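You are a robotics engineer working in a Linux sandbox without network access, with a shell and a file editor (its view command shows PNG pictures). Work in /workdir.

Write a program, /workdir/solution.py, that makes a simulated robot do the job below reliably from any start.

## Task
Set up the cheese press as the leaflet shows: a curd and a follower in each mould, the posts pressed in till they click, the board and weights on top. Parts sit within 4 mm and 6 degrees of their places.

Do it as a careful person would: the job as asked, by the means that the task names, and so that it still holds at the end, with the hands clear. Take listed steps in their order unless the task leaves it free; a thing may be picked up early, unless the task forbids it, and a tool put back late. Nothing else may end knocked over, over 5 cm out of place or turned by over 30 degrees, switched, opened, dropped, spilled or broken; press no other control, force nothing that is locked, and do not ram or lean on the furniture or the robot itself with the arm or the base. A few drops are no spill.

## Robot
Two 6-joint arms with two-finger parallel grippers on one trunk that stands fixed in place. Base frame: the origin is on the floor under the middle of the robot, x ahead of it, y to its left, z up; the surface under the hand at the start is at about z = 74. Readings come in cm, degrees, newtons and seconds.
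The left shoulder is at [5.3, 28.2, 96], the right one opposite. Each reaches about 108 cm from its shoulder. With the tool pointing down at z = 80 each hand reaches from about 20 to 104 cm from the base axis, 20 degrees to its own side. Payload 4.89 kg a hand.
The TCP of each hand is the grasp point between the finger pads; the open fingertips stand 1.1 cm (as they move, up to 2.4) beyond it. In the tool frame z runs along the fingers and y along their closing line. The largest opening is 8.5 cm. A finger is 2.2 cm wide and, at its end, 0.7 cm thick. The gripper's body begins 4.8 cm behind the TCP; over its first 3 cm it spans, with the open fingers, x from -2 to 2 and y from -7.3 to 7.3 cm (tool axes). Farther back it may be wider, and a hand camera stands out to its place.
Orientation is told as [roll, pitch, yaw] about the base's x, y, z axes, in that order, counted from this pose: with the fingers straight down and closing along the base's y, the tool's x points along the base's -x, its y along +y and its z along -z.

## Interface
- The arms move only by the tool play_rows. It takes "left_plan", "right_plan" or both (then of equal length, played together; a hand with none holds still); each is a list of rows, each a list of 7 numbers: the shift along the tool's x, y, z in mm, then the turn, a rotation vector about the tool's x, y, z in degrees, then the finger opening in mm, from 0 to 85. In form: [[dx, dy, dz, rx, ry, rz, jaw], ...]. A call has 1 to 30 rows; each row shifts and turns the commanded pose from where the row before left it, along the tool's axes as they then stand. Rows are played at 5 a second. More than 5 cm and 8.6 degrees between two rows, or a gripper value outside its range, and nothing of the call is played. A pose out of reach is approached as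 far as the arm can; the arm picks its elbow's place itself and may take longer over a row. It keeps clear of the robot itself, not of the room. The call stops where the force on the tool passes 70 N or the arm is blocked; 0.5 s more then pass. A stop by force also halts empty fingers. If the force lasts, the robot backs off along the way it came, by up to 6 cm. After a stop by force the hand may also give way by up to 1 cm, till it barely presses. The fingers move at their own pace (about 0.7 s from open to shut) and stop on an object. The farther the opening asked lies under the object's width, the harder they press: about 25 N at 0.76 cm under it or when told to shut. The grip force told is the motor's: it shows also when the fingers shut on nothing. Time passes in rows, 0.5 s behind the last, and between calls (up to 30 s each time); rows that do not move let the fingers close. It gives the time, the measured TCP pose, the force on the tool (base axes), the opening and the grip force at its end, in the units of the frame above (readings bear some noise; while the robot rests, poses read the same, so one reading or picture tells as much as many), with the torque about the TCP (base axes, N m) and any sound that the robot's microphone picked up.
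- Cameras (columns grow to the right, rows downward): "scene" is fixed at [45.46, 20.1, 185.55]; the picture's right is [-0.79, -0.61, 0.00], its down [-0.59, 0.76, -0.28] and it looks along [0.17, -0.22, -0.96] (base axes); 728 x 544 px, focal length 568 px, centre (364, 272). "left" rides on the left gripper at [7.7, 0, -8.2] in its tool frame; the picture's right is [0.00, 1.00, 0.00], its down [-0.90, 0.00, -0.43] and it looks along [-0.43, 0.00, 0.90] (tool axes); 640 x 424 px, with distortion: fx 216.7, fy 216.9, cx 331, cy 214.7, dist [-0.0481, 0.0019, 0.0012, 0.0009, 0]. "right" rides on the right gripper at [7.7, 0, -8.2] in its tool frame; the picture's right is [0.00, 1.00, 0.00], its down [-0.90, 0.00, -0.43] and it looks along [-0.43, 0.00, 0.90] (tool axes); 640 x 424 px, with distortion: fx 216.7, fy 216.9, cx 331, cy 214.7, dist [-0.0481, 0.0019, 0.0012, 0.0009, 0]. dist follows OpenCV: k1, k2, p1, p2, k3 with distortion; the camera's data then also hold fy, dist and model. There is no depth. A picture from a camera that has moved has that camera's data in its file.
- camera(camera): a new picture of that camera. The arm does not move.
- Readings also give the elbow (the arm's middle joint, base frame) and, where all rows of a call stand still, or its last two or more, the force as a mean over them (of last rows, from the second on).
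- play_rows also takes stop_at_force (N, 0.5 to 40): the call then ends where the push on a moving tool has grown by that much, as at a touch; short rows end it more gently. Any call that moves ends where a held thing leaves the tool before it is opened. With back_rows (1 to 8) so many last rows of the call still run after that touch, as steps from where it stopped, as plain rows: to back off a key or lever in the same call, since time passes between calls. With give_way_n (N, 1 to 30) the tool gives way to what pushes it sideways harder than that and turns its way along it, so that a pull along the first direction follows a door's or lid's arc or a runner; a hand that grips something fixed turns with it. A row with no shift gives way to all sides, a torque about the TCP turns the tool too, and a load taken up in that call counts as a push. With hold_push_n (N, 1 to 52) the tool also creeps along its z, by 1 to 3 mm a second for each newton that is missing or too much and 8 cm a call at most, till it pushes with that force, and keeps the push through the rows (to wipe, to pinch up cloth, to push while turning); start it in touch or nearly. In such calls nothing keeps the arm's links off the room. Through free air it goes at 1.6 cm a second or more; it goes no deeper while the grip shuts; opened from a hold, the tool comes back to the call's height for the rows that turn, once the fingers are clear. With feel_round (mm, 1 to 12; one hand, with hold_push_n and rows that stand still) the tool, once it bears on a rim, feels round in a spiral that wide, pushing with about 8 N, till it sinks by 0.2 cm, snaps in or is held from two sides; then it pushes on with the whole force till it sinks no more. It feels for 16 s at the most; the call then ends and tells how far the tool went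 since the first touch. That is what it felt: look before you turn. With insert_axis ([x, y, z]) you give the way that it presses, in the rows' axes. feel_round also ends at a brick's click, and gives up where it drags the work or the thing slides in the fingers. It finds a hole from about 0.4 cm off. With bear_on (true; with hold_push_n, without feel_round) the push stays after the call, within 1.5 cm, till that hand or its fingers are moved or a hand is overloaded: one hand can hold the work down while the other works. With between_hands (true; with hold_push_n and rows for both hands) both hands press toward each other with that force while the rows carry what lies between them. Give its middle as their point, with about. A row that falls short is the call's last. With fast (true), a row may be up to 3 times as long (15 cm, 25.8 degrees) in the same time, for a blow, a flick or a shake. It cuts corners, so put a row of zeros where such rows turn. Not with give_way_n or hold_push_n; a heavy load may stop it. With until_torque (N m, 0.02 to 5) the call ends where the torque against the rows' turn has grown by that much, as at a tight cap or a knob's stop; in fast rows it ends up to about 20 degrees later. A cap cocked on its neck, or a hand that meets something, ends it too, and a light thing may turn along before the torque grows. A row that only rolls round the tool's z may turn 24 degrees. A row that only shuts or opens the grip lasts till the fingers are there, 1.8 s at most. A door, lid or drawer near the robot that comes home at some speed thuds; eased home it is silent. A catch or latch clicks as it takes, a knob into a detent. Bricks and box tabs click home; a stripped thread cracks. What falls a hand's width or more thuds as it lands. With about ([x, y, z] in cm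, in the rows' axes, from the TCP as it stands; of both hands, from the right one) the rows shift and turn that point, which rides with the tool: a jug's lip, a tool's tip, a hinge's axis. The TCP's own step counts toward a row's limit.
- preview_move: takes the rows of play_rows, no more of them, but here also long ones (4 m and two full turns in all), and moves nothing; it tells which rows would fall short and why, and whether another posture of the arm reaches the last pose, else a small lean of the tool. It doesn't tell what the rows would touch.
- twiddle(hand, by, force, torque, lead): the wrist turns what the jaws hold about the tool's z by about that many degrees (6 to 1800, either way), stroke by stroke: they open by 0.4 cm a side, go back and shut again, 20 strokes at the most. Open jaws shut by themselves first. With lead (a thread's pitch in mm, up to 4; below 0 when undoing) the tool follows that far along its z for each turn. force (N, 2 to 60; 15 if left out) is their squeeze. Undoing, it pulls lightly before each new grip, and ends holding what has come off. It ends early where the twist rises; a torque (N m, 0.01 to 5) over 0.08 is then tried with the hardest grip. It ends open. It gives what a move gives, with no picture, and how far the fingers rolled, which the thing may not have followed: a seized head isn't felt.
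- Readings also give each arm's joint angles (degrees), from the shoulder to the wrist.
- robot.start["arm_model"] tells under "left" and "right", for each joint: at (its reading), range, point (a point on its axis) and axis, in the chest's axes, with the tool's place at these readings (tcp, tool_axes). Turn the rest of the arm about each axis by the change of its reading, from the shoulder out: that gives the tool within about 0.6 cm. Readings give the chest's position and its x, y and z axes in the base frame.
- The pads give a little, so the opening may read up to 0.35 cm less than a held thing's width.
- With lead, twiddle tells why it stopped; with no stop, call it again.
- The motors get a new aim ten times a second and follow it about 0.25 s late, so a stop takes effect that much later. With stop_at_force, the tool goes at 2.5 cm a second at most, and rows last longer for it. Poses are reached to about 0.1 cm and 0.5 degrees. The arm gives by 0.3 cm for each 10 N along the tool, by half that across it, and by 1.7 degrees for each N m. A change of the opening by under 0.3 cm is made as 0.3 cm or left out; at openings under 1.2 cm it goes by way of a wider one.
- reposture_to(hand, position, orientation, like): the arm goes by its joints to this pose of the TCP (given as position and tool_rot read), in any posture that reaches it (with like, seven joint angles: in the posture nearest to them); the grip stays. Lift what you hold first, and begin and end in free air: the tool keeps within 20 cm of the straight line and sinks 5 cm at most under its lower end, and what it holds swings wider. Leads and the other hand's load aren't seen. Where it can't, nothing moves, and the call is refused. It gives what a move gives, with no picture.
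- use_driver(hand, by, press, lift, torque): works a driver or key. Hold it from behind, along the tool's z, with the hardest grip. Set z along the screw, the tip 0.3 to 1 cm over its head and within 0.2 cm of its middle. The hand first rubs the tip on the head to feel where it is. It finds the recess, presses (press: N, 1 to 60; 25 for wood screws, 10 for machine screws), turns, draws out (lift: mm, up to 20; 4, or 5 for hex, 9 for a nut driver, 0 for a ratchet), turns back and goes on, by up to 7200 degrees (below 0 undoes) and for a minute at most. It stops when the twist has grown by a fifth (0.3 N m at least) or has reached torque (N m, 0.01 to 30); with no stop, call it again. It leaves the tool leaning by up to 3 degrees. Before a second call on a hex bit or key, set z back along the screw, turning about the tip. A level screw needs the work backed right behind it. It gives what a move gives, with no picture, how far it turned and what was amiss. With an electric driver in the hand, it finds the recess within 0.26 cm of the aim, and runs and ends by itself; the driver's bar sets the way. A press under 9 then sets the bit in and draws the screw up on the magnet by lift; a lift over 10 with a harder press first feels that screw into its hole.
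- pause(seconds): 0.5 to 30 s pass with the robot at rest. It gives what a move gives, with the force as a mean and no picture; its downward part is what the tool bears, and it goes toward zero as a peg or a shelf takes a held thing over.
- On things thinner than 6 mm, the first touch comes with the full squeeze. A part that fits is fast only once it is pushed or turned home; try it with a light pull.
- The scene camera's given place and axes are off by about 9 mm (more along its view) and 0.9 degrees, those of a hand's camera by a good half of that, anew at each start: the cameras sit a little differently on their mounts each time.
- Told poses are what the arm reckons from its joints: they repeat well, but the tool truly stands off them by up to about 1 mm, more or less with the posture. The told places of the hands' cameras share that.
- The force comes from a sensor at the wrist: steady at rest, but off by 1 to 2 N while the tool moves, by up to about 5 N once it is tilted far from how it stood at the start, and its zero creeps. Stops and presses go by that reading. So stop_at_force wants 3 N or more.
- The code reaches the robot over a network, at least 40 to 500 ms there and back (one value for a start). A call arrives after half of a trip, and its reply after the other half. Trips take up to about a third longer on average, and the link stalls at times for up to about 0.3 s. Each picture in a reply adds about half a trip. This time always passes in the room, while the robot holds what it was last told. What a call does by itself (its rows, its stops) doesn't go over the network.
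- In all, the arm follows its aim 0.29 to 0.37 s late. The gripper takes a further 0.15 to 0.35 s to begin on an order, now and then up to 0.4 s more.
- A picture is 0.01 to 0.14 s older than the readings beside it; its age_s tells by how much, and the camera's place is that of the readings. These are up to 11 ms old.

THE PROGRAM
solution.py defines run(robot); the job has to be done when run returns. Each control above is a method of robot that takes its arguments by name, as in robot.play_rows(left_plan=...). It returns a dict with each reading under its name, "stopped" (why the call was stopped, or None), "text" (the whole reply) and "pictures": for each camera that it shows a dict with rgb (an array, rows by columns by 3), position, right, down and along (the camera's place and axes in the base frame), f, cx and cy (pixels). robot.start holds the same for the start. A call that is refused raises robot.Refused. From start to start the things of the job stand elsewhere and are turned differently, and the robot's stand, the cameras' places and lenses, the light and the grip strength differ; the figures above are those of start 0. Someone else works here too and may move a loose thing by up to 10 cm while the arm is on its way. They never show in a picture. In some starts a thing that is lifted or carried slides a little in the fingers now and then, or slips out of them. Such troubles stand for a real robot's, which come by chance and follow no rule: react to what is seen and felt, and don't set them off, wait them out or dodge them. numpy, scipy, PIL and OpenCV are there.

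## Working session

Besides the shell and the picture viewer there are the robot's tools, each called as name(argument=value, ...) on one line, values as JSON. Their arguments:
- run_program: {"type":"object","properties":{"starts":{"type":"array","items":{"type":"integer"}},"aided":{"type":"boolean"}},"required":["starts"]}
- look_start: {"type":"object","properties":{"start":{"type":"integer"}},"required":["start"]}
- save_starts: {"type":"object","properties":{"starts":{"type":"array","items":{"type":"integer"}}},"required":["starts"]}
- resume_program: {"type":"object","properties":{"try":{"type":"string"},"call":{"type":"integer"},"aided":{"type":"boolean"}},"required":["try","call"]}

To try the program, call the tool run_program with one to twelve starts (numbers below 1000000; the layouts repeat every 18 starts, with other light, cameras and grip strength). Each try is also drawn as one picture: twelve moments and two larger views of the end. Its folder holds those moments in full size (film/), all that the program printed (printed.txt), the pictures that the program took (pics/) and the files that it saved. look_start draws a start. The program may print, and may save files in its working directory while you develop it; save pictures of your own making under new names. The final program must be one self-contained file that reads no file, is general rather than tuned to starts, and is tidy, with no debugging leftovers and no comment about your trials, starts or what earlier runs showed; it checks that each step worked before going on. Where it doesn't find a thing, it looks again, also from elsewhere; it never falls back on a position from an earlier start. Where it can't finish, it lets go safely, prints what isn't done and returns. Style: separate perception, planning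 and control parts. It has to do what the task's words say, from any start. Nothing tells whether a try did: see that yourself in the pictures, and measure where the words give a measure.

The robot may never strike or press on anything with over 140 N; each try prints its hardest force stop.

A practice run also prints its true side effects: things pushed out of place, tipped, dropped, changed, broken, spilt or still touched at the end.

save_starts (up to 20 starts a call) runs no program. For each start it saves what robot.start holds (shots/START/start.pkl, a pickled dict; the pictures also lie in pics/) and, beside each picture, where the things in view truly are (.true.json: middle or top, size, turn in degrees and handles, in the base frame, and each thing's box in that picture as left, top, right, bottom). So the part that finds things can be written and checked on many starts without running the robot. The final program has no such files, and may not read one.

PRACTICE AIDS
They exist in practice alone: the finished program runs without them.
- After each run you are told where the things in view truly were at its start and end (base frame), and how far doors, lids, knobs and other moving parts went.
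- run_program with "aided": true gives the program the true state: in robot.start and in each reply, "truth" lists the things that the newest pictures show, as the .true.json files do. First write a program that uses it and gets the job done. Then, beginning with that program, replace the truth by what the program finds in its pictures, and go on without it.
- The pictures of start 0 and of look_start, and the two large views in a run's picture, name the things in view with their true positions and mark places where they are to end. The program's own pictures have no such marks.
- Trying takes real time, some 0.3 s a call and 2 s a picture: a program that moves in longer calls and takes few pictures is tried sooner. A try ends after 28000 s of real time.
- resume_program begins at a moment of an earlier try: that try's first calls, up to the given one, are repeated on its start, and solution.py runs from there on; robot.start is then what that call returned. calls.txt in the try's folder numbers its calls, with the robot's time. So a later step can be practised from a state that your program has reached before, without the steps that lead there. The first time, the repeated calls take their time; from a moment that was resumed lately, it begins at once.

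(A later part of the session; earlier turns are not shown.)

```bash
cd /workdir && sed -n 1,420p src/b_perception.py
```

```text
# =============================================================================
# Perception
# =============================================================================

@dataclass(eq=False)
class Thing:
    shape: Shape
    pose: np.ndarray
    match: float = 0.0      # share of its edges that the last pictures bore out
    shown: float = 0.0      # how many of its edge points they should have shown

    @property
    def middle(self):
        return apply(self.pose, self.shape.middle)

    @property
    def refuted(self):
        return self.shown > 40 and self.match < 0.4


def ramp(value, low, high):
    return np.clip((value - low) / (high - low), 0, 1)


def greyness(red, blue):
    return ramp(red, 0.07, 0.14) * ramp(red, 0.40, 0.31) * ramp(blue, -0.16, -0.08)


# Each colour as a function of redness, blueness and brightness against the table's green.
COLOURS = {
    "table": lambda r, b, v: ramp(abs(r), 0.12, 0.07) * ramp(abs(b), 0.16, 0.10),
    "wood": lambda r, b, v: ramp(r, 0.10, 0.18) * ramp(b, -0.04, -0.10),
    "brown": lambda r, b, v: ramp(r - b, 0.30, 0.90),
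    "deep brown": lambda r, b, v: ramp(r - b, 0.60, 0.85),
    "blue": lambda r, b, v: ramp(b - r, 0.18, 0.45),
    "steel": lambda r, b, v: greyness(r, b) * ramp(b, -0.04, 0.04),
    "white": lambda r, b, v: greyness(r, b) * (0.6 + 0.4 * ramp(v, -0.3, 0.1)),
    "paper": lambda r, b, v: greyness(r, b + 0.08),
    "cream": lambda r, b, v: (ramp(r, 0.08, 0.16) * ramp(r, 0.42, 0.33) * ramp(b, -0.24, -0.16)
                              * ramp(v - 2 * b, -0.35, -0.05)),
    "iron": lambda r, b, v: ramp(r + b, 0.10, 0.24) * ramp(b, -0.02, 0.06) * ramp(v, 0.0, -0.35),
}
STRICTER = {"brown": "deep brown"}
# The mix of red, green and blue in which a top face stands out from its surroundings.
CHANNELS = {"wood": (0.8, 0.2, 0.0), "steel": (0.3, 0.0, 0.7)}


def log_colour(rgb):
    level = np.log(cv2.GaussianBlur(rgb.astype(np.float32), (0, 0), 0.8) + 8)
    return np.dstack([level[..., 0] - level[..., 1], level[..., 2] - level[..., 1], level[..., 1]])


def table_colour(colour):
    """The typical colour of the green table top in a picture, or None if little of it shows."""
    red, blue, level = colour[::3, ::3].transpose(2, 0, 1)
    green = (red < -0.13) & (red > -0.6) & (blue > -0.3) & (blue < 0.03) & (level > 3.8)
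    return np.median(colour[::3, ::3][green], axis=0) if green.mean() > 0.03 else None


class View:
    """A picture with its camera. mount corrects the camera's told pose."""

    def __init__(self, picture, mount, usual_green=None):
        left, _, right = np.linalg.svd(np.array([picture[k] for k in ("right", "down", "along")]).T)
        self.told = frame(left @ right, picture["position"])
        self.pose = self.told @ mount
        self.focal = np.array([picture["f"], picture.get("fy", picture["f"])])
        self.centre = np.array([picture["cx"], picture["cy"]]) - 0.5
        self.lens = picture.get("dist", np.zeros(5))
        self.rgb = cv2.GaussianBlur(np.asarray(picture["rgb"], np.float32), (0, 0), 0.6)
        colour = log_colour(np.asarray(picture["rgb"]))
        greens = (table_colour(colour), usual_green, np.median(colour, axis=(0, 1)))
        self.green = next(green for green in greens if green is not None)
        self.colour = colour - self.green
        self.tool = None        # for a hand's camera: the tool's pose
        self.gripper = []       # and the gripper, as a thing that hides others
        self._cues = {}

    def cue(self, colour):
        """For each pixel, how well it fits this colour (0 to 1)."""
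        if colour not in self._cues:
            self._cues[colour] = COLOURS[colour](*self.colour.transpose(2, 0, 1)).astype(np.float32)
        return self._cues[colour]

    def project(self, points):
        local = apply(inverse(self.pose), points)
        depth = np.maximum(local[..., 2], 0.01)
        x, y = local[..., 0] / depth, local[..., 1] / depth
        k1, k2, p1, p2, k3 = self.lens
        r2 = np.minimum(x * x + y * y, 6.0)
        gain = 1 + r2 * (k1 + r2 * (k2 + r2 * k3)) + np.clip(2 * (p1 * y + p2 * x), -0.1, 0.1)
        return np.stack([x * gain + p2 * r2, y * gain + p1 * r2], -1) * self.focal + self.centre

    def holds(self, pixels, border=3):
        return np.all((pixels > border) & (pixels < np.array(self.rgb.shape[1::-1]) - border), -1)

    def sees(self, points, others):
        """Which points lie in the picture, hidden neither by the gripper nor by other things."""
        seen = self.holds(self.project(points))
        sights = points - self.pose[:3, 3]
        sights = sights / norm(sights)[:, None]
        for thing in self.gripper + list(others):
            way = thing.middle - self.pose[:3, 3]
            near = np.flatnonzero(seen & (way @ way - (sights @ way) ** 2 < thing.shape.span ** 2))
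            if len(near):
                local = inverse(thing.pose)
                eye, ends = apply(local, self.pose[:3, 3]), apply(local, points[near])
                for faces in thing.shape.faces:
                    seen[near] &= ~pierces(eye, ends, faces, 0.12)
        return seen


def sample(image, pixels):
    pixels = np.clip(pixels, -9999, 9999).astype(np.float32)
    return cv2.remap(image, pixels[..., 0], pixels[..., 1], cv2.INTER_LINEAR,
                     borderMode=cv2.BORDER_REPLICATE)


def pierces(eye, ends, faces, margin):
    """Which lines of sight pass through a convex piece before they get to their ends."""
    start = faces[:, :3] @ eye + faces[:, 3] - margin
    rate = (ends - eye) @ faces[:, :3].T + 1e-12
    crossing = -start / rate
    enter = np.where(rate < 0, crossing, 0).max(axis=1)
    leave = np.where(rate > 0, crossing, 1).min(axis=1)
    return np.maximum(enter, 0) < np.minimum(leave, 1 - 3 * abs(margin) / norm(ends - eye))


def silhouette(view, solid, pose):
    """Points on the outline of a convex piece, with the outward directions in the picture."""
    pixels = view.project(apply(pose, solid))
    hull = cv2.convexHull(np.clip(pixels, -2000, 2000).astype(np.float32), returnPoints=False)[:, 0]
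    hull = np.append(hull, hull[0])
    sides = np.diff(pixels[hull], axis=0)
    run = np.append(0, np.cumsum(norm(sides) + 1e-9))
    at = np.linspace(0, run[-1], int(np.clip(run[-1] / 2.5, 8, 200)), endpoint=False)
    side = np.searchsorted(run, at, "right") - 1
    share = (at - run[side]) / np.diff(run)[side]
    depth = np.maximum(apply(inverse(view.pose) @ pose, solid)[hull, 2], 0.01)
    share = (share * depth[side] / (share * depth[side] + (1 - share) * depth[side + 1]))[:, None]
    points = solid[hull[side]] * (1 - share) + solid[hull[side + 1]] * share
    return points, sides[side, ::-1] * [1, -1] / np.diff(run)[side, None]


def top_edge(view, edge, pose):
    """Outward directions in the picture for an edge of the top face, and a weight for each."""
    points, steps = edge
    pixels = view.project(apply(pose, points))
    along = view.project(apply(pose, points + 0.01 * np.cross(UP, steps))) - pixels
    across = view.project(apply(pose, points + 0.01 * steps)) - pixels
    normals = along[:, ::-1] * [1, -1] / (norm(along)[:, None] + 1e-12)
    spacing = norm(along) * 100 * norm(points[1] - points[0])
    return normals * np.sign((normals * across).sum(1))[:, None], np.minimum(spacing / 2, 1)


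def model_edges(view, shape, pose):
    """The edges that a shape shows: points, directions, weights, and which are top edges."""
    eye = apply(inverse(pose), view.pose[:3, 3])
    found = []
    if not shape.rims:
        for index, solid in enumerate(shape.solids):
            points, normals = silhouette(view, solid, pose)
            found.append((points, normals, np.ones(len(points)), False, index))
    for edge in shape.rims + shape.holes:
        normals, weights = top_edge(view, edge, pose)
        sight = eye - edge[0]
        weights *= sight[:, 2] > 0.15 * norm(sight)
        if any(edge is rim for rim in shape.rims) and shape.colour == "wood":
            foot = view.project(apply(pose, edge[0] * [1, 1, 0]))
            flank = ((foot - view.project(apply(pose, edge[0]))) * normals).sum(1)
            weights *= np.where((flank > 0.2) & (flank < 3.5), 0.1, 1)    # two edges blur into one
        found.append((edge[0], normals, weights, True, 0))
    for points, _, weights, _, own in found:
        for index, faces in enumerate(shape.faces):
            if index != own:
                weights *= ~pierces(eye, points, faces, -0.02)
                if not shape.rims:
                    weights *= ~pierces(eye, 2 * points - eye, faces, -0.02)
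    points, normals, weights = (np.concatenate([part[k] for part in found]) for k in range(3))
    on_top = np.concatenate([np.full(len(part[0]), part[3]) for part in found])
    return points, normals, weights, on_top


def find_edges(view, shape, pixels, normals, on_top, reach):
    """Searches along each direction for the shape's edge; gives its offset and its strength."""
    offsets = np.arange(-reach - 2, reach + 2.1, 0.5)
    lines = pixels[:, None] + offsets[:, None] * normals[:, None]
    aside = (normals[:, ::-1] * [1, -1])[:, None]
    rgb = sum(sample(view.rgb, lines + k * aside) for k in (-1, 0, 1)) / 3
    cue = sample(view.cue(shape.colour), lines)
    drop = (rgb[:, 3:-5] - rgb[:, 5:-3]) / (rgb.mean(axis=(1, 2), keepdims=True) + 30)
    inside, outside = np.maximum(cue[:, :-8], cue[:, 2:-6]), cue[:, 8:]
    top = on_top[:, None]
    channel = CHANNELS.get(shape.colour, (0.33, 0.34, 0.33))
    slope = np.where(top, np.maximum(drop @ channel, 0), norm(drop) / 1.5)
    strength = slope * np.where(top, 0.3 + 0.7 * inside, inside * (1 - 0.75 * outside))
    offsets = offsets[4:-4]
    peak = np.zeros_like(slope, bool)
    peak[:, 1:-1] = (slope[:, 1:-1] >= slope[:, :-2]) & (slope[:, 1:-1] > slope[:, 2:])
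    merit = np.sqrt(strength) * peak * np.exp(-0.5 * (offsets / reach) ** 2)
    rows, best = np.arange(len(pixels)), np.clip(merit.argmax(1), 1, len(offsets) - 2)
    before, at, after = (slope[rows, best + k] for k in (-1, 0, 1))
    fine = np.clip(0.25 * (after - before) / (2 * at - before - after + 1e-9), -0.25, 0.25)
    return offsets[best] + fine, ramp(strength[rows, best] * peak[rows, best], 0.004, 0.02)


@dataclass
class Edges:
    """A thing's edges as measured in one view."""
    points: np.ndarray      # on the model, in the base frame
    gains: np.ndarray       # pixels that the model's edge moves for each cm
    offsets: np.ndarray     # pixels from the model's edge to the picture's
    visible: np.ndarray     # the weight that each point would have if its edge were plain
    weights: np.ndarray

    @property
    def hits(self):
        return self.weights * ramp(abs(self.offsets), 1.6, 0.8)

    def slopes(self, pivot):
        """How the edges move as the thing shifts along and turns about the pivot's axes."""
        lever = np.cross(self.points - pivot[:3, 3], self.gains)
        return np.c_[self.gains @ pivot[:3, :3], np.radians(lever @ pivot[:3, :3])]

    def trust(self, reach):
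        return self.weights / (1 + (self.offsets / (0.3 * reach)) ** 2) ** 2


def measure_edges(view, shape, pose, others, reach):
    points, normals, weights, on_top = model_edges(view, shape, pose)
    points = apply(pose, points)
    weights = weights * view.sees(points, others)
    pixels = view.project(points)
    offsets, strength = find_edges(view, shape, pixels, normals, on_top, reach)
    gains = np.stack([((view.project(points + step) - pixels) * normals).sum(1) * 100
                      for step in np.eye(3) * 0.01], axis=1)
    return Edges(points, gains, offsets, weights, weights * strength)


def borne_out(measured):
    """The share of the expected edges that the pictures show at their places."""
    hits = sum(edges.hits.sum() for edges in measured)
    return hits / max(sum(edges.visible.sum() for edges in measured), 12.0)


def without(thing, things):
    return [other for other in things if other is not thing]


ON_TABLE = (3, 3, 0.001, 0.01, 0.01, 10)
ANYHOW = (3, 3, 1, 15, 15, 15)
FIXED = (0.01,) * 6
NARROW = (4, 3, 2, 2)
WIDE = (10, 7, 5) + NARROW[1:]
WIDER = (20, 16, 12) + WIDE
WIDEST = (36, 30, 24) + WIDER


def fit(views, thing, others=(), spread=ON_TABLE, reaches=WIDE, pivot=None):
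    """Fits a thing's pose to the edges in the views and returns it as a new Thing.

    spread tells how far it may be off along and about the pivot's axes.
    """
    pivot = shift(*thing.middle) if pivot is None else pivot
    others = without(thing, others)
    stiffness, step, pose = np.diag(1 / np.square(spread)), np.zeros(6), thing.pose
    for reach in reaches:
        normal, pull = stiffness.copy(), -stiffness @ step
        for view in views:
            edges = measure_edges(view, thing.shape, pose, others, reach)
            slopes = edges.slopes(pivot @ shift(*step[:3]))
            weighted = slopes.T * edges.trust(reach) / (0.5 * reach) ** 2
            normal += weighted @ slopes
            pull += weighted @ edges.offsets
        step += np.linalg.solve(normal, pull)
        pose = pivot @ small_move(step) @ inverse(pivot) @ thing.pose
    measured = [measure_edges(view, thing.shape, pose, others, 2) for view in views]
    return Thing(thing.shape, pose, borne_out(measured), sum(e.visible.sum() for e in measured))


def fit_mount(views, things, others, spread, reaches):
    """Fits how a camera sits on its mount, along with the poses of the things that it saw.

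    Corrects the views, and returns the mount, the things, and how well each view agrees.
    """
    mount, poses = inverse(views[0].told) @ views[0].pose, [thing.pose for thing in things]
    stiffness = np.diag(1 / np.square([0.7] * 6 + list(spread) * len(things)))
    total = np.r_[mount[:3, 3], rotation_vector(mount), np.zeros(6 * len(things))]
    for reach in reaches:
        normal, pull, agreement = stiffness.copy(), -stiffness @ total, []
        for view in views:
            measured = [measure_edges(view, thing.shape, pose, others, reach)
                        for thing, pose in zip(things, poses)]
            agreement.append(borne_out(measured))
            for index, edges in enumerate(measured):
                slopes = np.zeros((len(edges.points), len(total)))
                slopes[:, :6] = -edges.slopes(view.pose)
                slopes[:, 6 * index + 6:6 * index + 12] = edges.slopes(shift(*poses[index][:3, 3]))
                weighted = slopes.T * edges.trust(reach) / (0.5 * reach) ** 2
                normal += weighted @ slopes
                pull += weighted @ edges.offsets
        steps = np.linalg.solve(normal, pull).reshape(-1, 6)
        total += steps.ravel()
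        mount = mount @ small_move(steps[0])
        poses = [frame((turn(*step[3:]) @ pose)[:3, :3], pose[:3, 3] + step[:3])
                 for pose, step in zip(poses, steps[1:])]
        for view in views:
            view.pose = view.told @ mount
    return mount, [Thing(t.shape, pose) for t, pose in zip(things, poses)], agreement


@lru_cache(maxsize=None)
def inner_points(shape):
    """Points spread through a shape's inside."""
    points = np.random.default_rng(0).uniform(shape.corners.min(0), shape.corners.max(0), (900, 3))
    return points[shape.distance(points) < -0.15][:120]


def colour_share(view, thing, others, colour=None):
    """The share of a thing that shows in its own or the given colour; None if mostly hidden."""
    points = apply(thing.pose, inner_points(thing.shape))
    seen = view.sees(points, without(thing, others))
    if seen.mean() < 0.4:
        return None
    cue = view.cue(colour or thing.shape.colour)
    return float(sample(cue, view.project(points[seen])[None]).mean())


class Chart:
    """A view redrawn as a map of a level plane."""
    CELL = 0.3

    def __init__(self, view, low, high, z):
        self.view, self.low, self.z = view, np.asarray(low, float), z
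        xs, ys = (np.arange(a, b, self.CELL) for a, b in zip(low, high))
        self.points = np.stack(np.meshgrid(xs, ys, [z]), axis=-1)[:, :, 0]
        self.pixels = view.project(self.points)
        self.seen = view.holds(self.pixels, 0)

    def cue(self, colour):
        return sample(self.view.cue(colour), self.pixels) * self.seen

    def fill(self, outline):
        return cv2.fillConvexPoly(np.zeros(self.seen.shape, np.uint8),
                                  ((outline - self.low) / self.CELL).astype(np.int32), 1)

    def cells(self, points):
        """The cells behind which these points appear."""
        eye = self.view.pose[:3, 3]
        scale = (eye[2] - self.z) / np.maximum(eye[2] - points[:, 2:], 0.5)
        return (eye[:2] + (points[:, :2] - eye[:2]) * scale - self.low) / self.CELL

    def draw(self, things, size=None, corner=(0, 0)):
        image = np.zeros(self.seen.shape if size is None else size, np.uint8)
        for thing in things:
            for solid in thing.shape.solids:
                cells = (self.cells(apply(thing.pose, solid)) - corner) * 8
                cv2.fillConvexPoly(image, cv2.convexHull(cells.astype(np.int32)), 1, shift=3)
        return image

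    def slide(self, cue, thing, reach):
        """Slides the thing's silhouette over the cue; gives the best overlap and that pose."""
        cells, room = self.cells(apply(thing.pose, thing.shape.corners)), int(reach / self.CELL)
        corner = np.floor(cells.min(0)).astype(int) - 4
        size = np.minimum(np.ceil(cells.max(0)).astype(int) + 5 - corner, 300)
        inside = self.draw([thing], size[::-1], corner)
        band = cv2.dilate(inside, cv2.getStructuringElement(cv2.MORPH_ELLIPSE, (7, 7))) - inside
        template = (inside / max(inside.sum(), 1) - 0.6 * band / max(band.sum(), 1))
        move = np.float32([[1, 0, room - corner[0]], [0, 1, room - corner[1]]])
        window = cv2.warpAffine(cue, move, tuple(int(n) for n in size + 2 * room))
        _, score, _, at = cv2.minMaxLoc(
            cv2.matchTemplate(window, template.astype(np.float32), cv2.TM_CCORR))
        return score, shift(*(np.array(at) - room) * self.CELL) @ thing.pose


def find_table(view):
    """The corners of the table top's outline."""
    chart = Chart(view, (10, -110), (160, 110), TABLE_Z)
    green = cv2.morphologyEx((chart.cue("table") > 0.5).astype(np.uint8), cv2.MORPH_OPEN,
                             np.ones((5, 5), np.uint8))
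    _, labels, stats, _ = cv2.connectedComponentsWithStats(cv2.dilate(green, np.ones((7, 7))))
    areas = stats[1:, cv2.CC_STAT_AREA]
    large = np.isin(labels, 1 + np.flatnonzero(areas > 0.15 * areas.max())) & (green > 0)
    return cv2.convexHull(chart.points[large][:, :2].astype(np.float32))[:, 0]


def inset(outline, point):
    """How far a point lies inside an outline."""
    return cv2.pointPolygonTest(outline, (float(point[0]), float(point[1])), True)


def resting(shape, attitude, at=(0, 0)):
    """The pose in which a shape lies on the table so turned, with its middle over a point."""
    middle = apply(attitude, shape.middle)
    lowest = apply(attitude, shape.corners)[:, 2].min()
    return shift(at[0] - middle[0], at[1] - middle[1], TABLE_Z - lowest) @ attitude


def find_leaflet(view, table):
    """The leaflet's stand, found by the patch of the table that it hides; or None."""
    chart = Chart(view, table.min(0), table.max(0), TABLE_Z)
    cue = (chart.cue("paper") - chart.cue("table")) * chart.fill(table)
    column, row = cv2.minMaxLoc(cv2.GaussianBlur(cue, (0, 0), 6 / chart.CELL))[3]
    at, yaw = chart.points[row, column], 0
    for reach, step in ((18, 8), (6, 2), (2, 0.5)):
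        overlap, pose = max(
            (chart.slide(cue, Thing(LEAFLET, resting(LEAFLET, turn(z=yaw + k * step), at)), reach)
             for k in range(-5, 6)), key=lambda guess: guess[0])
        at, yaw = pose[:3, 3], heading(pose)
    return Thing(LEAFLET, pose, overlap) if overlap > 0.4 else None


def search(view, shape, table, known, around=None):
    """All places where the view shows this shape standing on the table, best first."""
    low, high = (table.min(0) - 8, table.max(0) + 8) if around is None else (
        around[:2] - 16 - shape.radius, around[:2] + 16 + shape.radius)
    chart = Chart(view, low, high, TABLE_Z + min(shape.height / 2, 3))
    on_table = chart.fill(table)
    cue = (chart.cue(shape.colour) * (1 - chart.draw(known + view.gripper))
           * cv2.dilate(on_table, np.ones((9, 9))))
```

```bash
cd /workdir && sed -n 420,770p src/b_perception.py
```

```text
           * cv2.dilate(on_table, np.ones((9, 9))))
    girth, reach = min(np.ptp(shape.solids[0], axis=0)[:2]), 0.6 * shape.radius
    mass = cv2.GaussianBlur(cue * on_table, (0, 0), 0.25 * girth / chart.CELL)
    found = []
    for _ in range(8 if shape.period else 60):
        _, most, _, cell = cv2.minMaxLoc(mass)
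        if most < 0.4:
            break
        cv2.circle(mass, cell, int(1.4 * reach / chart.CELL), 0, -1)
        guesses = [Thing(shape, resting(shape, turn(z=angle), chart.points[cell[::-1]]))
                   for angle in np.arange(0, shape.period or 1, 5)]
        overlap, pose = max((chart.slide(cue, guess, reach) for guess in guesses),
                            key=lambda slid: slid[0])
        if overlap > 0.3:
            thing = fit([view], Thing(shape, pose), known, reaches=(6, 4, 3, 2))
            thing.match *= np.sqrt(overlap * (colour_share(view, thing, known) or 0))
            found += [thing] if inset(table, thing.middle) > -1 else []
    distinct = []
    for thing in sorted(found, key=lambda thing: -thing.match):
        if all(norm(thing.middle - other.middle) > 0.8 * girth for other in distinct):
            distinct.append(thing)
    return distinct


class Cloud:
    """For each point above the table, how well several views agree that it has a colour."""
    CELL, HEIGHT = 0.6, 24

    def __init__(self, views, colour, table, known):
        self.low = np.append(table.min(0), TABLE_Z - self.CELL / 2)
        high = np.append(table.max(0), TABLE_Z + self.HEIGHT)
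        axes = (np.arange(a, b, self.CELL) for a, b in zip(self.low, high))
        grid = np.stack(np.meshgrid(*axes, indexing="ij"), axis=-1)
        columns = grid.reshape(-1, grid.shape[2], 3)
        cues = np.array([sample(view.cue(colour), view.project(columns)).ravel() for view in views])
        likely = np.flatnonzero((cues > 0.5).sum(0) > 2)
        self.points = grid.reshape(-1, 3)[likely]
        seen = np.array([view.sees(self.points, known) for view in views])
        self.values = ((cues[:, likely] * seen).sum(0) / (seen.sum(0) + 0.5)) ** 3
        self.volume = np.zeros(grid.shape[:3])
        self.volume.flat[likely] = self.values
        self.volume[:, :, 0] = 0

    def at(self, points):
        return map_coordinates(self.volume, ((points - self.low) / self.CELL).T, order=1).T

    def peaks(self, count, spacing):
        values = self.values * (self.points[:, 2] > TABLE_Z + 0.5)
        for _ in range(count):
            if values.max(initial=0) > 0.15:
                peak = self.points[values.argmax()]
                values = values * (norm(self.points - peak) > spacing)
                yield peak

    def settle(self, shape, seed, count=40):
        """Poses near the seed in which the shape takes in most of the cloud, with their scores."""
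        random, body = np.random.default_rng(0), inner_points(shape) - shape.middle
        turns = Rotation.random(count, random_state=0).as_matrix()
        middles, rows = np.tile(seed, (count, 1)), np.arange(count)
        for size in np.geomspace(0.5 * shape.span, 0.15, 36):
            steps = random.normal(0, size, (count, 12, 6)) * np.linspace(0, 1, 12)[:, None]
            nudges = Rotation.from_rotvec(steps[..., 3:].reshape(-1, 3) * 0.5 / shape.span)
            tried_turns = nudges.as_matrix().reshape(count, 12, 3, 3) @ turns[:, None]
            tried_middles = middles[:, None] + steps[..., :3]
            scores = self.at(body @ tried_turns.swapaxes(2, 3) + tried_middles[:, :, None]).mean(2)
            best = scores.argmax(1)
            turns, middles = tried_turns[rows, best], tried_middles[rows, best]
        return [(score, frame(axes, middle) @ shift(*-shape.middle))
                for score, axes, middle in zip(scores.max(1), turns, middles)]


def upended(thing):
    body = inner_points(thing.shape)[:, 2].mean() if thing.shape.period else thing.shape.middle[2]
    return Thing(thing.shape, thing.pose @ shift(z=2 * body) @ turn(y=180))


def clash(one, other):
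    """Whether the middle of either thing lies well inside the other."""
    def inside(a, b):
        core = apply(inverse(b.pose) @ a.pose, inner_points(a.shape).mean(0))
        return b.shape.distance(core) < -0.45
    return inside(one, other) or inside(other, one)


def find_stray(views, shape, table, known):
    """A part that may stand, lie or lean anywhere, from views from all round; or None."""
    def merit(thing):
        shares = [colour_share(view, thing, known) for view in views]
        shares = [share for share in shares if share is not None]
        level = abs(thing.pose[2, 3] - TABLE_Z) + tilt(thing.pose) < 0.1
        free = not any(clash(thing, other) for other in known)
        return free * (thing.match + 0.08 * level) * np.sqrt(np.sum(shares) / (len(shares) + 0.3))

    def nearest_views(point):
        return sorted(views, key=lambda view: norm(view.pose[:2, 3] - point[:2]))[:5]

    found = [fit(nearest_views(thing.middle), thing, known, reaches=NARROW)
             for thing in search(views[0], shape, table, known)[:3] if shape is not POST]
    cloud = Cloud(views, STRICTER.get(shape.colour, shape.colour), table, known)
    for seed in cloud.peaks(5, spacing=7):
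        if max(map(merit, found), default=0) > 0.8:
            break
        rough = [fit(nearest_views(seed), Thing(shape, pose), known, ANYHOW, (7, 5, 4, 3))
                 for _, pose in sorted(cloud.settle(shape, seed), key=lambda s: -s[0])[:20]]
        for thing in sorted(rough, key=lambda thing: -thing.match)[:3]:
            found += [fit(views, way, known, ANYHOW, (6, 5) + NARROW)
                      for way in (thing, upended(thing))]
    best = max(found, key=merit, default=None)
    if best is None or merit(best) < 0.45:
        return None
    return upended(best) if shape in (CURD, WEIGHT) and tilt(best.pose) > 90 else best


def gap_to_front(views, base):
    """The base's pose, turned so that the gap between its rails lies on its -y side."""
    def rail_contrast(side):
        grid = np.stack(np.meshgrid(np.linspace(-1.2, 1.2, 7), side * np.linspace(3.4, 6.2, 15),
                                    [BASE_TOP + 0.3]), axis=-1)[:, :, 0]
        points = apply(base.pose, grid)
        profiles = [sample(view.rgb, view.project(points)).mean(axis=(1, 2))
                    for view in views if view.sees(points.reshape(-1, 3), []).all()]
        return np.median([(np.linspace(p[0], p[-1], 15) - p).max() for p in profiles] or [0])
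    return base.pose if rail_contrast(1) > rail_contrast(-1) else base.pose @ turn(z=180)


def locate(view, thing, others):
    """A thing's pose in a close view, at or near where it was thought to be."""
    others = without(thing, others)
    best = fit([view], thing, others)
    for spread, reaches in ((ON_TABLE, WIDER), (ANYHOW, WIDE)):
        if best.match < 0.8:
            other = fit([view], best, others, spread, reaches)
            best = other if other.match > best.match + 0.15 else best
    return best


def slide_in_fingers(view, thing, others):
    """How far a held thing has sunk, judged by those of its edges that this would move."""
    def merit(depth):
        edges = measure_edges(view, thing.shape, shift(z=-depth) @ thing.pose, others, 2)
        telling = np.minimum(abs(edges.gains[:, 2]), 10) ** 2
        return (telling @ edges.hits) / max(telling @ edges.visible, 1e-6)
    depths = np.arange(-0.2, 2.2, 0.07)
    return depths[np.argmax([merit(depth) + 0.2 * (abs(depth) < 0.2) for depth in depths])]


def slide_of_post(view, post):
    """How far a held post has sunk, judged by where its brown side ends between the fingers."""
    eye = apply(inverse(post.pose), view.pose[:3, 3])
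    depths = np.arange(3.0, -1.0, -0.05)
    points = apply(post.pose, [[*(0.55 * eye[:2] / norm(eye[:2])), POST.height + 0.1 - depth]
                               for depth in depths])
    red, blue, _ = sample(view.colour, view.project(points)[None])[0].T
    pale = red - blue < 0.7 * np.median((red - blue)[:10])
    plain = pale.any() and tilt(post.pose) < 20 and view.sees(points, []).all()
    return depths[pale.argmax()] if plain else 0.0


def locate_held(view, load, pads, others):
    """The pose in the tool frame of what the fingers hold; it may have slid between the pads."""
    def fitted(angle, freedom):
        pivot = view.tool @ pads
        thing = Thing(load.shape, pivot @ turn(y=angle) @ inverse(pads) @ load.pose)
        depth = (slide_of_post(view, thing) if load.shape is POST
                 else slide_in_fingers(view, thing, others))
        slid = abs(depth) > 0.25
        thing.pose = shift(z=-depth * slid) @ thing.pose
        spread = (0.1, 0.1, 0.1 * slid, 0.5, freedom, 5 * bool(load.shape.period))
        return fit([view], thing, others, np.maximum(spread, 0.01), pivot=pivot)

    best = fitted(0, 5 if load.shape is PAN else 0.5)
    if best.match < (0.8 if load.shape is PAN else 0.5):
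        swung = max((fitted(angle, 5) for angle in range(-20, 21, 4)),
                    key=lambda thing: thing.match - tilt(inverse(best.pose) @ thing.pose) / 150)
        best = swung if swung.match > best.match + 0.15 else best
    return replace(best, pose=inverse(view.tool) @ best.pose)


def is_gone(view, thing, others):
    """Whether the view shows that a thing is no longer at its place."""
    own, green = (colour_share(view, thing, others, colour) for colour in (None, "table"))
    if own is None or (own > 0.25 and green < 0.25):
        return False
    return fit([view], thing, others, reaches=NARROW).match < 0.4


def looks_empty(view, mould):
    """Whether a mould is dark and colourless inside, where the top of a curd should show."""
    eye = apply(inverse(mould.pose), view.pose[:3, 3])
    top = np.vstack([circle(radius, MOULD_FLOOR + CURD.height) for radius in (0.6, 1.2, 1.8)])
    mouth = top + (eye - top) * (MOULD.height - top[0, 2]) / (eye[2] - top[0, 2])
    top = top[(norm(mouth[:, :2]) < 2.5) & view.sees(apply(mould.pose, top), [])]
    if len(top) < 15:
        return False
    inside, rim = (np.median(sample(view.colour, view.project(apply(mould.pose, points))[None]), 1)
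                   for points in (top, circle(2.89, MOULD.height)))
    _, yellower, darker = (rim - inside)[0]
    return yellower < 0.09 and darker > 0.8


@dataclass(eq=False)
class Seat:
    """A place for a part, in the frame of the part that gives it its position."""
    shape: Shape
    offset: np.ndarray
    entry: float = 0.0          # how far above the seat the part first meets its guides
    support: "Seat" = None
    thing: Thing = None

    @property
    def pose(self):
        return self.offset if self.support is None else self.support.thing.pose @ self.offset

    def holds(self, thing):
        error = inverse(self.pose) @ thing.pose
        corners = apply(error, self.shape.corners[self.shape.corners[:, 2] == 0])
        return (norm(error[:2, 3]) < 0.4 and corners[:, 2].max() < 0.35 and tilt(error) < 5
                and abs(wrap(heading(error), self.shape.period or 1)) < 5)

    def inspect(self, view, others):
        """The part as a close view shows it at this seat (or None), and whether it sits right."""
        thing = Thing(self.shape, self.pose)
        if self.shape is CURD and self.support is not None:
            return (None, False) if looks_empty(view, self.support.thing) else (thing, True)
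        found = locate(view, thing, others)
        if self.shape is PAN:
            free = fit([view], found, others, ANYHOW)
            found = found if self.holds(free) else free
        if found.match < 0.4:
            return None, False
        return found, self.holds(found)


def press_seats(base):
    """The seats of the press in the leaflet's order, the far ones of each kind first."""
    def remoteness(spot):
        return -norm(apply(base.thing.pose, [*spot, 0])[:2])

    pan = Seat(PAN, shift(z=BASE_TOP), 0.6, base)
    rings = sorted(((x, 0) for x in RINGS), key=remoteness)
    moulds = [Seat(MOULD, shift(*at, PAN_FLOOR), PAN.height - PAN_FLOOR, pan) for at in rings]
    fillings = [Seat(shape, shift(z=z), MOULD.height - z, mould) for shape, z in (
        (CURD, MOULD_FLOOR), (FOLLOWER, MOULD_FLOOR + CURD.height)) for mould in moulds]
    posts = [Seat(POST, shift(*at, BASE_TOP - TENON), TENON, base)
             for at in sorted(SOCKETS, key=remoteness)]
    stack = BASE_TOP + PAN_FLOOR + MOULD_FLOOR + CURD.height + FOLLOWER.height
    board = Seat(BOARD, shift(z=stack), BASE_TOP - TENON + POST.height - stack, base)
    weights = [Seat(WEIGHT, shift(x, 0, BOARD_TOP), BOARD.height - BOARD_TOP, board) for x in PEGS]
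    return [pan] + moulds + fillings + posts + [board] + weights


class Bench:
    """What is known of the table and the things on it."""

    def __init__(self, view):
        self.table = find_table(view)
        leaflet = find_leaflet(view, self.table)
        self.things = [leaflet] if leaflet else []
        self.base = Seat(BASE, np.eye(4))
        self.seats = []
        self.add_standing(view)

    def loose(self, *shapes):
        seated = [seat.thing for seat in self.seats]
        return [thing for thing in self.things if thing.shape in shapes and thing not in seated]

    def missing(self):
        return [shape for shape, count in STOCK.items()
                if sum(thing.shape is shape for thing in self.things) < count]

    def move(self, thing, pose):
        """Notes a new pose for a thing and for all that stands on it."""
        change = pose @ inverse(thing.pose)
        for seat in self.seats:
            if seat.thing is not None and seat.support.thing is thing:
                self.move(seat.thing, change @ seat.thing.pose)
        thing.pose = pose

    def drop_gone(self, view):
        """Forgets the loose parts that have left their places, and returns them."""
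        parts = self.loose(*(seat.shape for seat in self.seats))
        gone = [thing for thing in parts if is_gone(view, thing, self.things)]
        self.things = [thing for thing in self.things if thing not in gone]
        return gone

    def add_standing(self, view):
        """Adds those of the missing things that stand in the view, the plainest first."""
        for least in (0.65, 0.35):
            found = [thing for shape in self.missing() if shape is not POST
                     for thing in search(view, shape, self.table, self.things)]
            for thing in sorted(found, key=lambda thing: -thing.match):
                if (thing.match > least and thing.shape in self.missing()
                        and not any(clash(thing, other) for other in self.things)):
                    self.add(thing)

    def add(self, thing):
        self.things.append(thing)
        if thing.shape is BASE:
            self.base.thing = thing
        if thing.shape is RACK:
            self.things += [Thing(POST, thing.pose @ shift(x, 0, RACK_TOP - TENON))
                            for x in RACK_SLOTS]

    def add_strays(self, views):
        """Adds the missing parts wherever they have got to, be it into their own seat."""
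        due = next((seat for seat in self.seats if seat.thing is None), self.base)
        for shape in self.missing():
            while shape in self.missing():
                thing = find_stray(views, shape, self.table, self.things)
                if thing is None and shape is due.shape is CURD and not any(
                        looks_empty(view, due.support.thing) for view in views[1:]):
                    thing = Thing(CURD, due.pose) if due.thing is None else None
                if thing is None:
                    break
                self.add(thing)
                if shape is due.shape and due.holds(thing):
                    due.thing = thing

    def follow_base(self, view):
        """Finds the base again if a view from afar shows that it was moved."""
        base = self.base.thing
        if base is None or not fit([view], base, self.things, reaches=NARROW[2:]).refuted:
            return
        others = [thing for thing in self.loose(*STOCK) if thing is not base]
        for found in search(view, BASE, self.table, others, around=base.middle)[:1]:
            self.move(base, aligned(BASE.period, base.pose, found.pose))

    def refit(self, view, seat, held=()):
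        """Corrects the press's pose from a close view; tells whether it is still about there."""
        fits = []
        for support, reaches in ((self.base, WIDE), (seat.support, NARROW)):
            fits.append(fit([view], support.thing, [*self.things, *held], reaches=reaches))
            if fits[-1].match > 0.5:
                self.move(support.thing, fits[-1].pose)
        return not fits[-1].refuted

    def free_spots(self, view, thing):
        """Places on the bare table where a thing could be set down, turned in various ways."""
        chart = Chart(view, self.table.min(0), self.table.max(0), TABLE_Z)
        bare = (chart.cue("table") > 0.3) | (cv2.dilate(chart.draw([thing]), np.ones((7, 7))) > 0)
        bare = cv2.morphologyEx(bare.astype(np.uint8), cv2.MORPH_CLOSE, np.ones((3, 3)))
        bare = cv2.erode(bare * chart.fill(self.table), np.ones((9, 9)), borderValue=0)
        ways = [turn(z=angle) for angle in np.arange(0, thing.shape.period or 1, 30)]
        if tilt(thing.pose) > 45 and thing.shape in LYING:
            lying = [turn(z=angle) @ turn(y=LYING[thing.shape]) for angle in range(0, 360, 90)]
            ways = lying if thing.shape is POST else ways + lying
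        spots = [resting(thing.shape, attitude, at)
                 for at in chart.points[::16, ::16][bare[::16, ::16] > 0] for attitude in ways]
        return [pose for pose in spots if bare[chart.draw([Thing(thing.shape, pose)]) > 0].all()]
```

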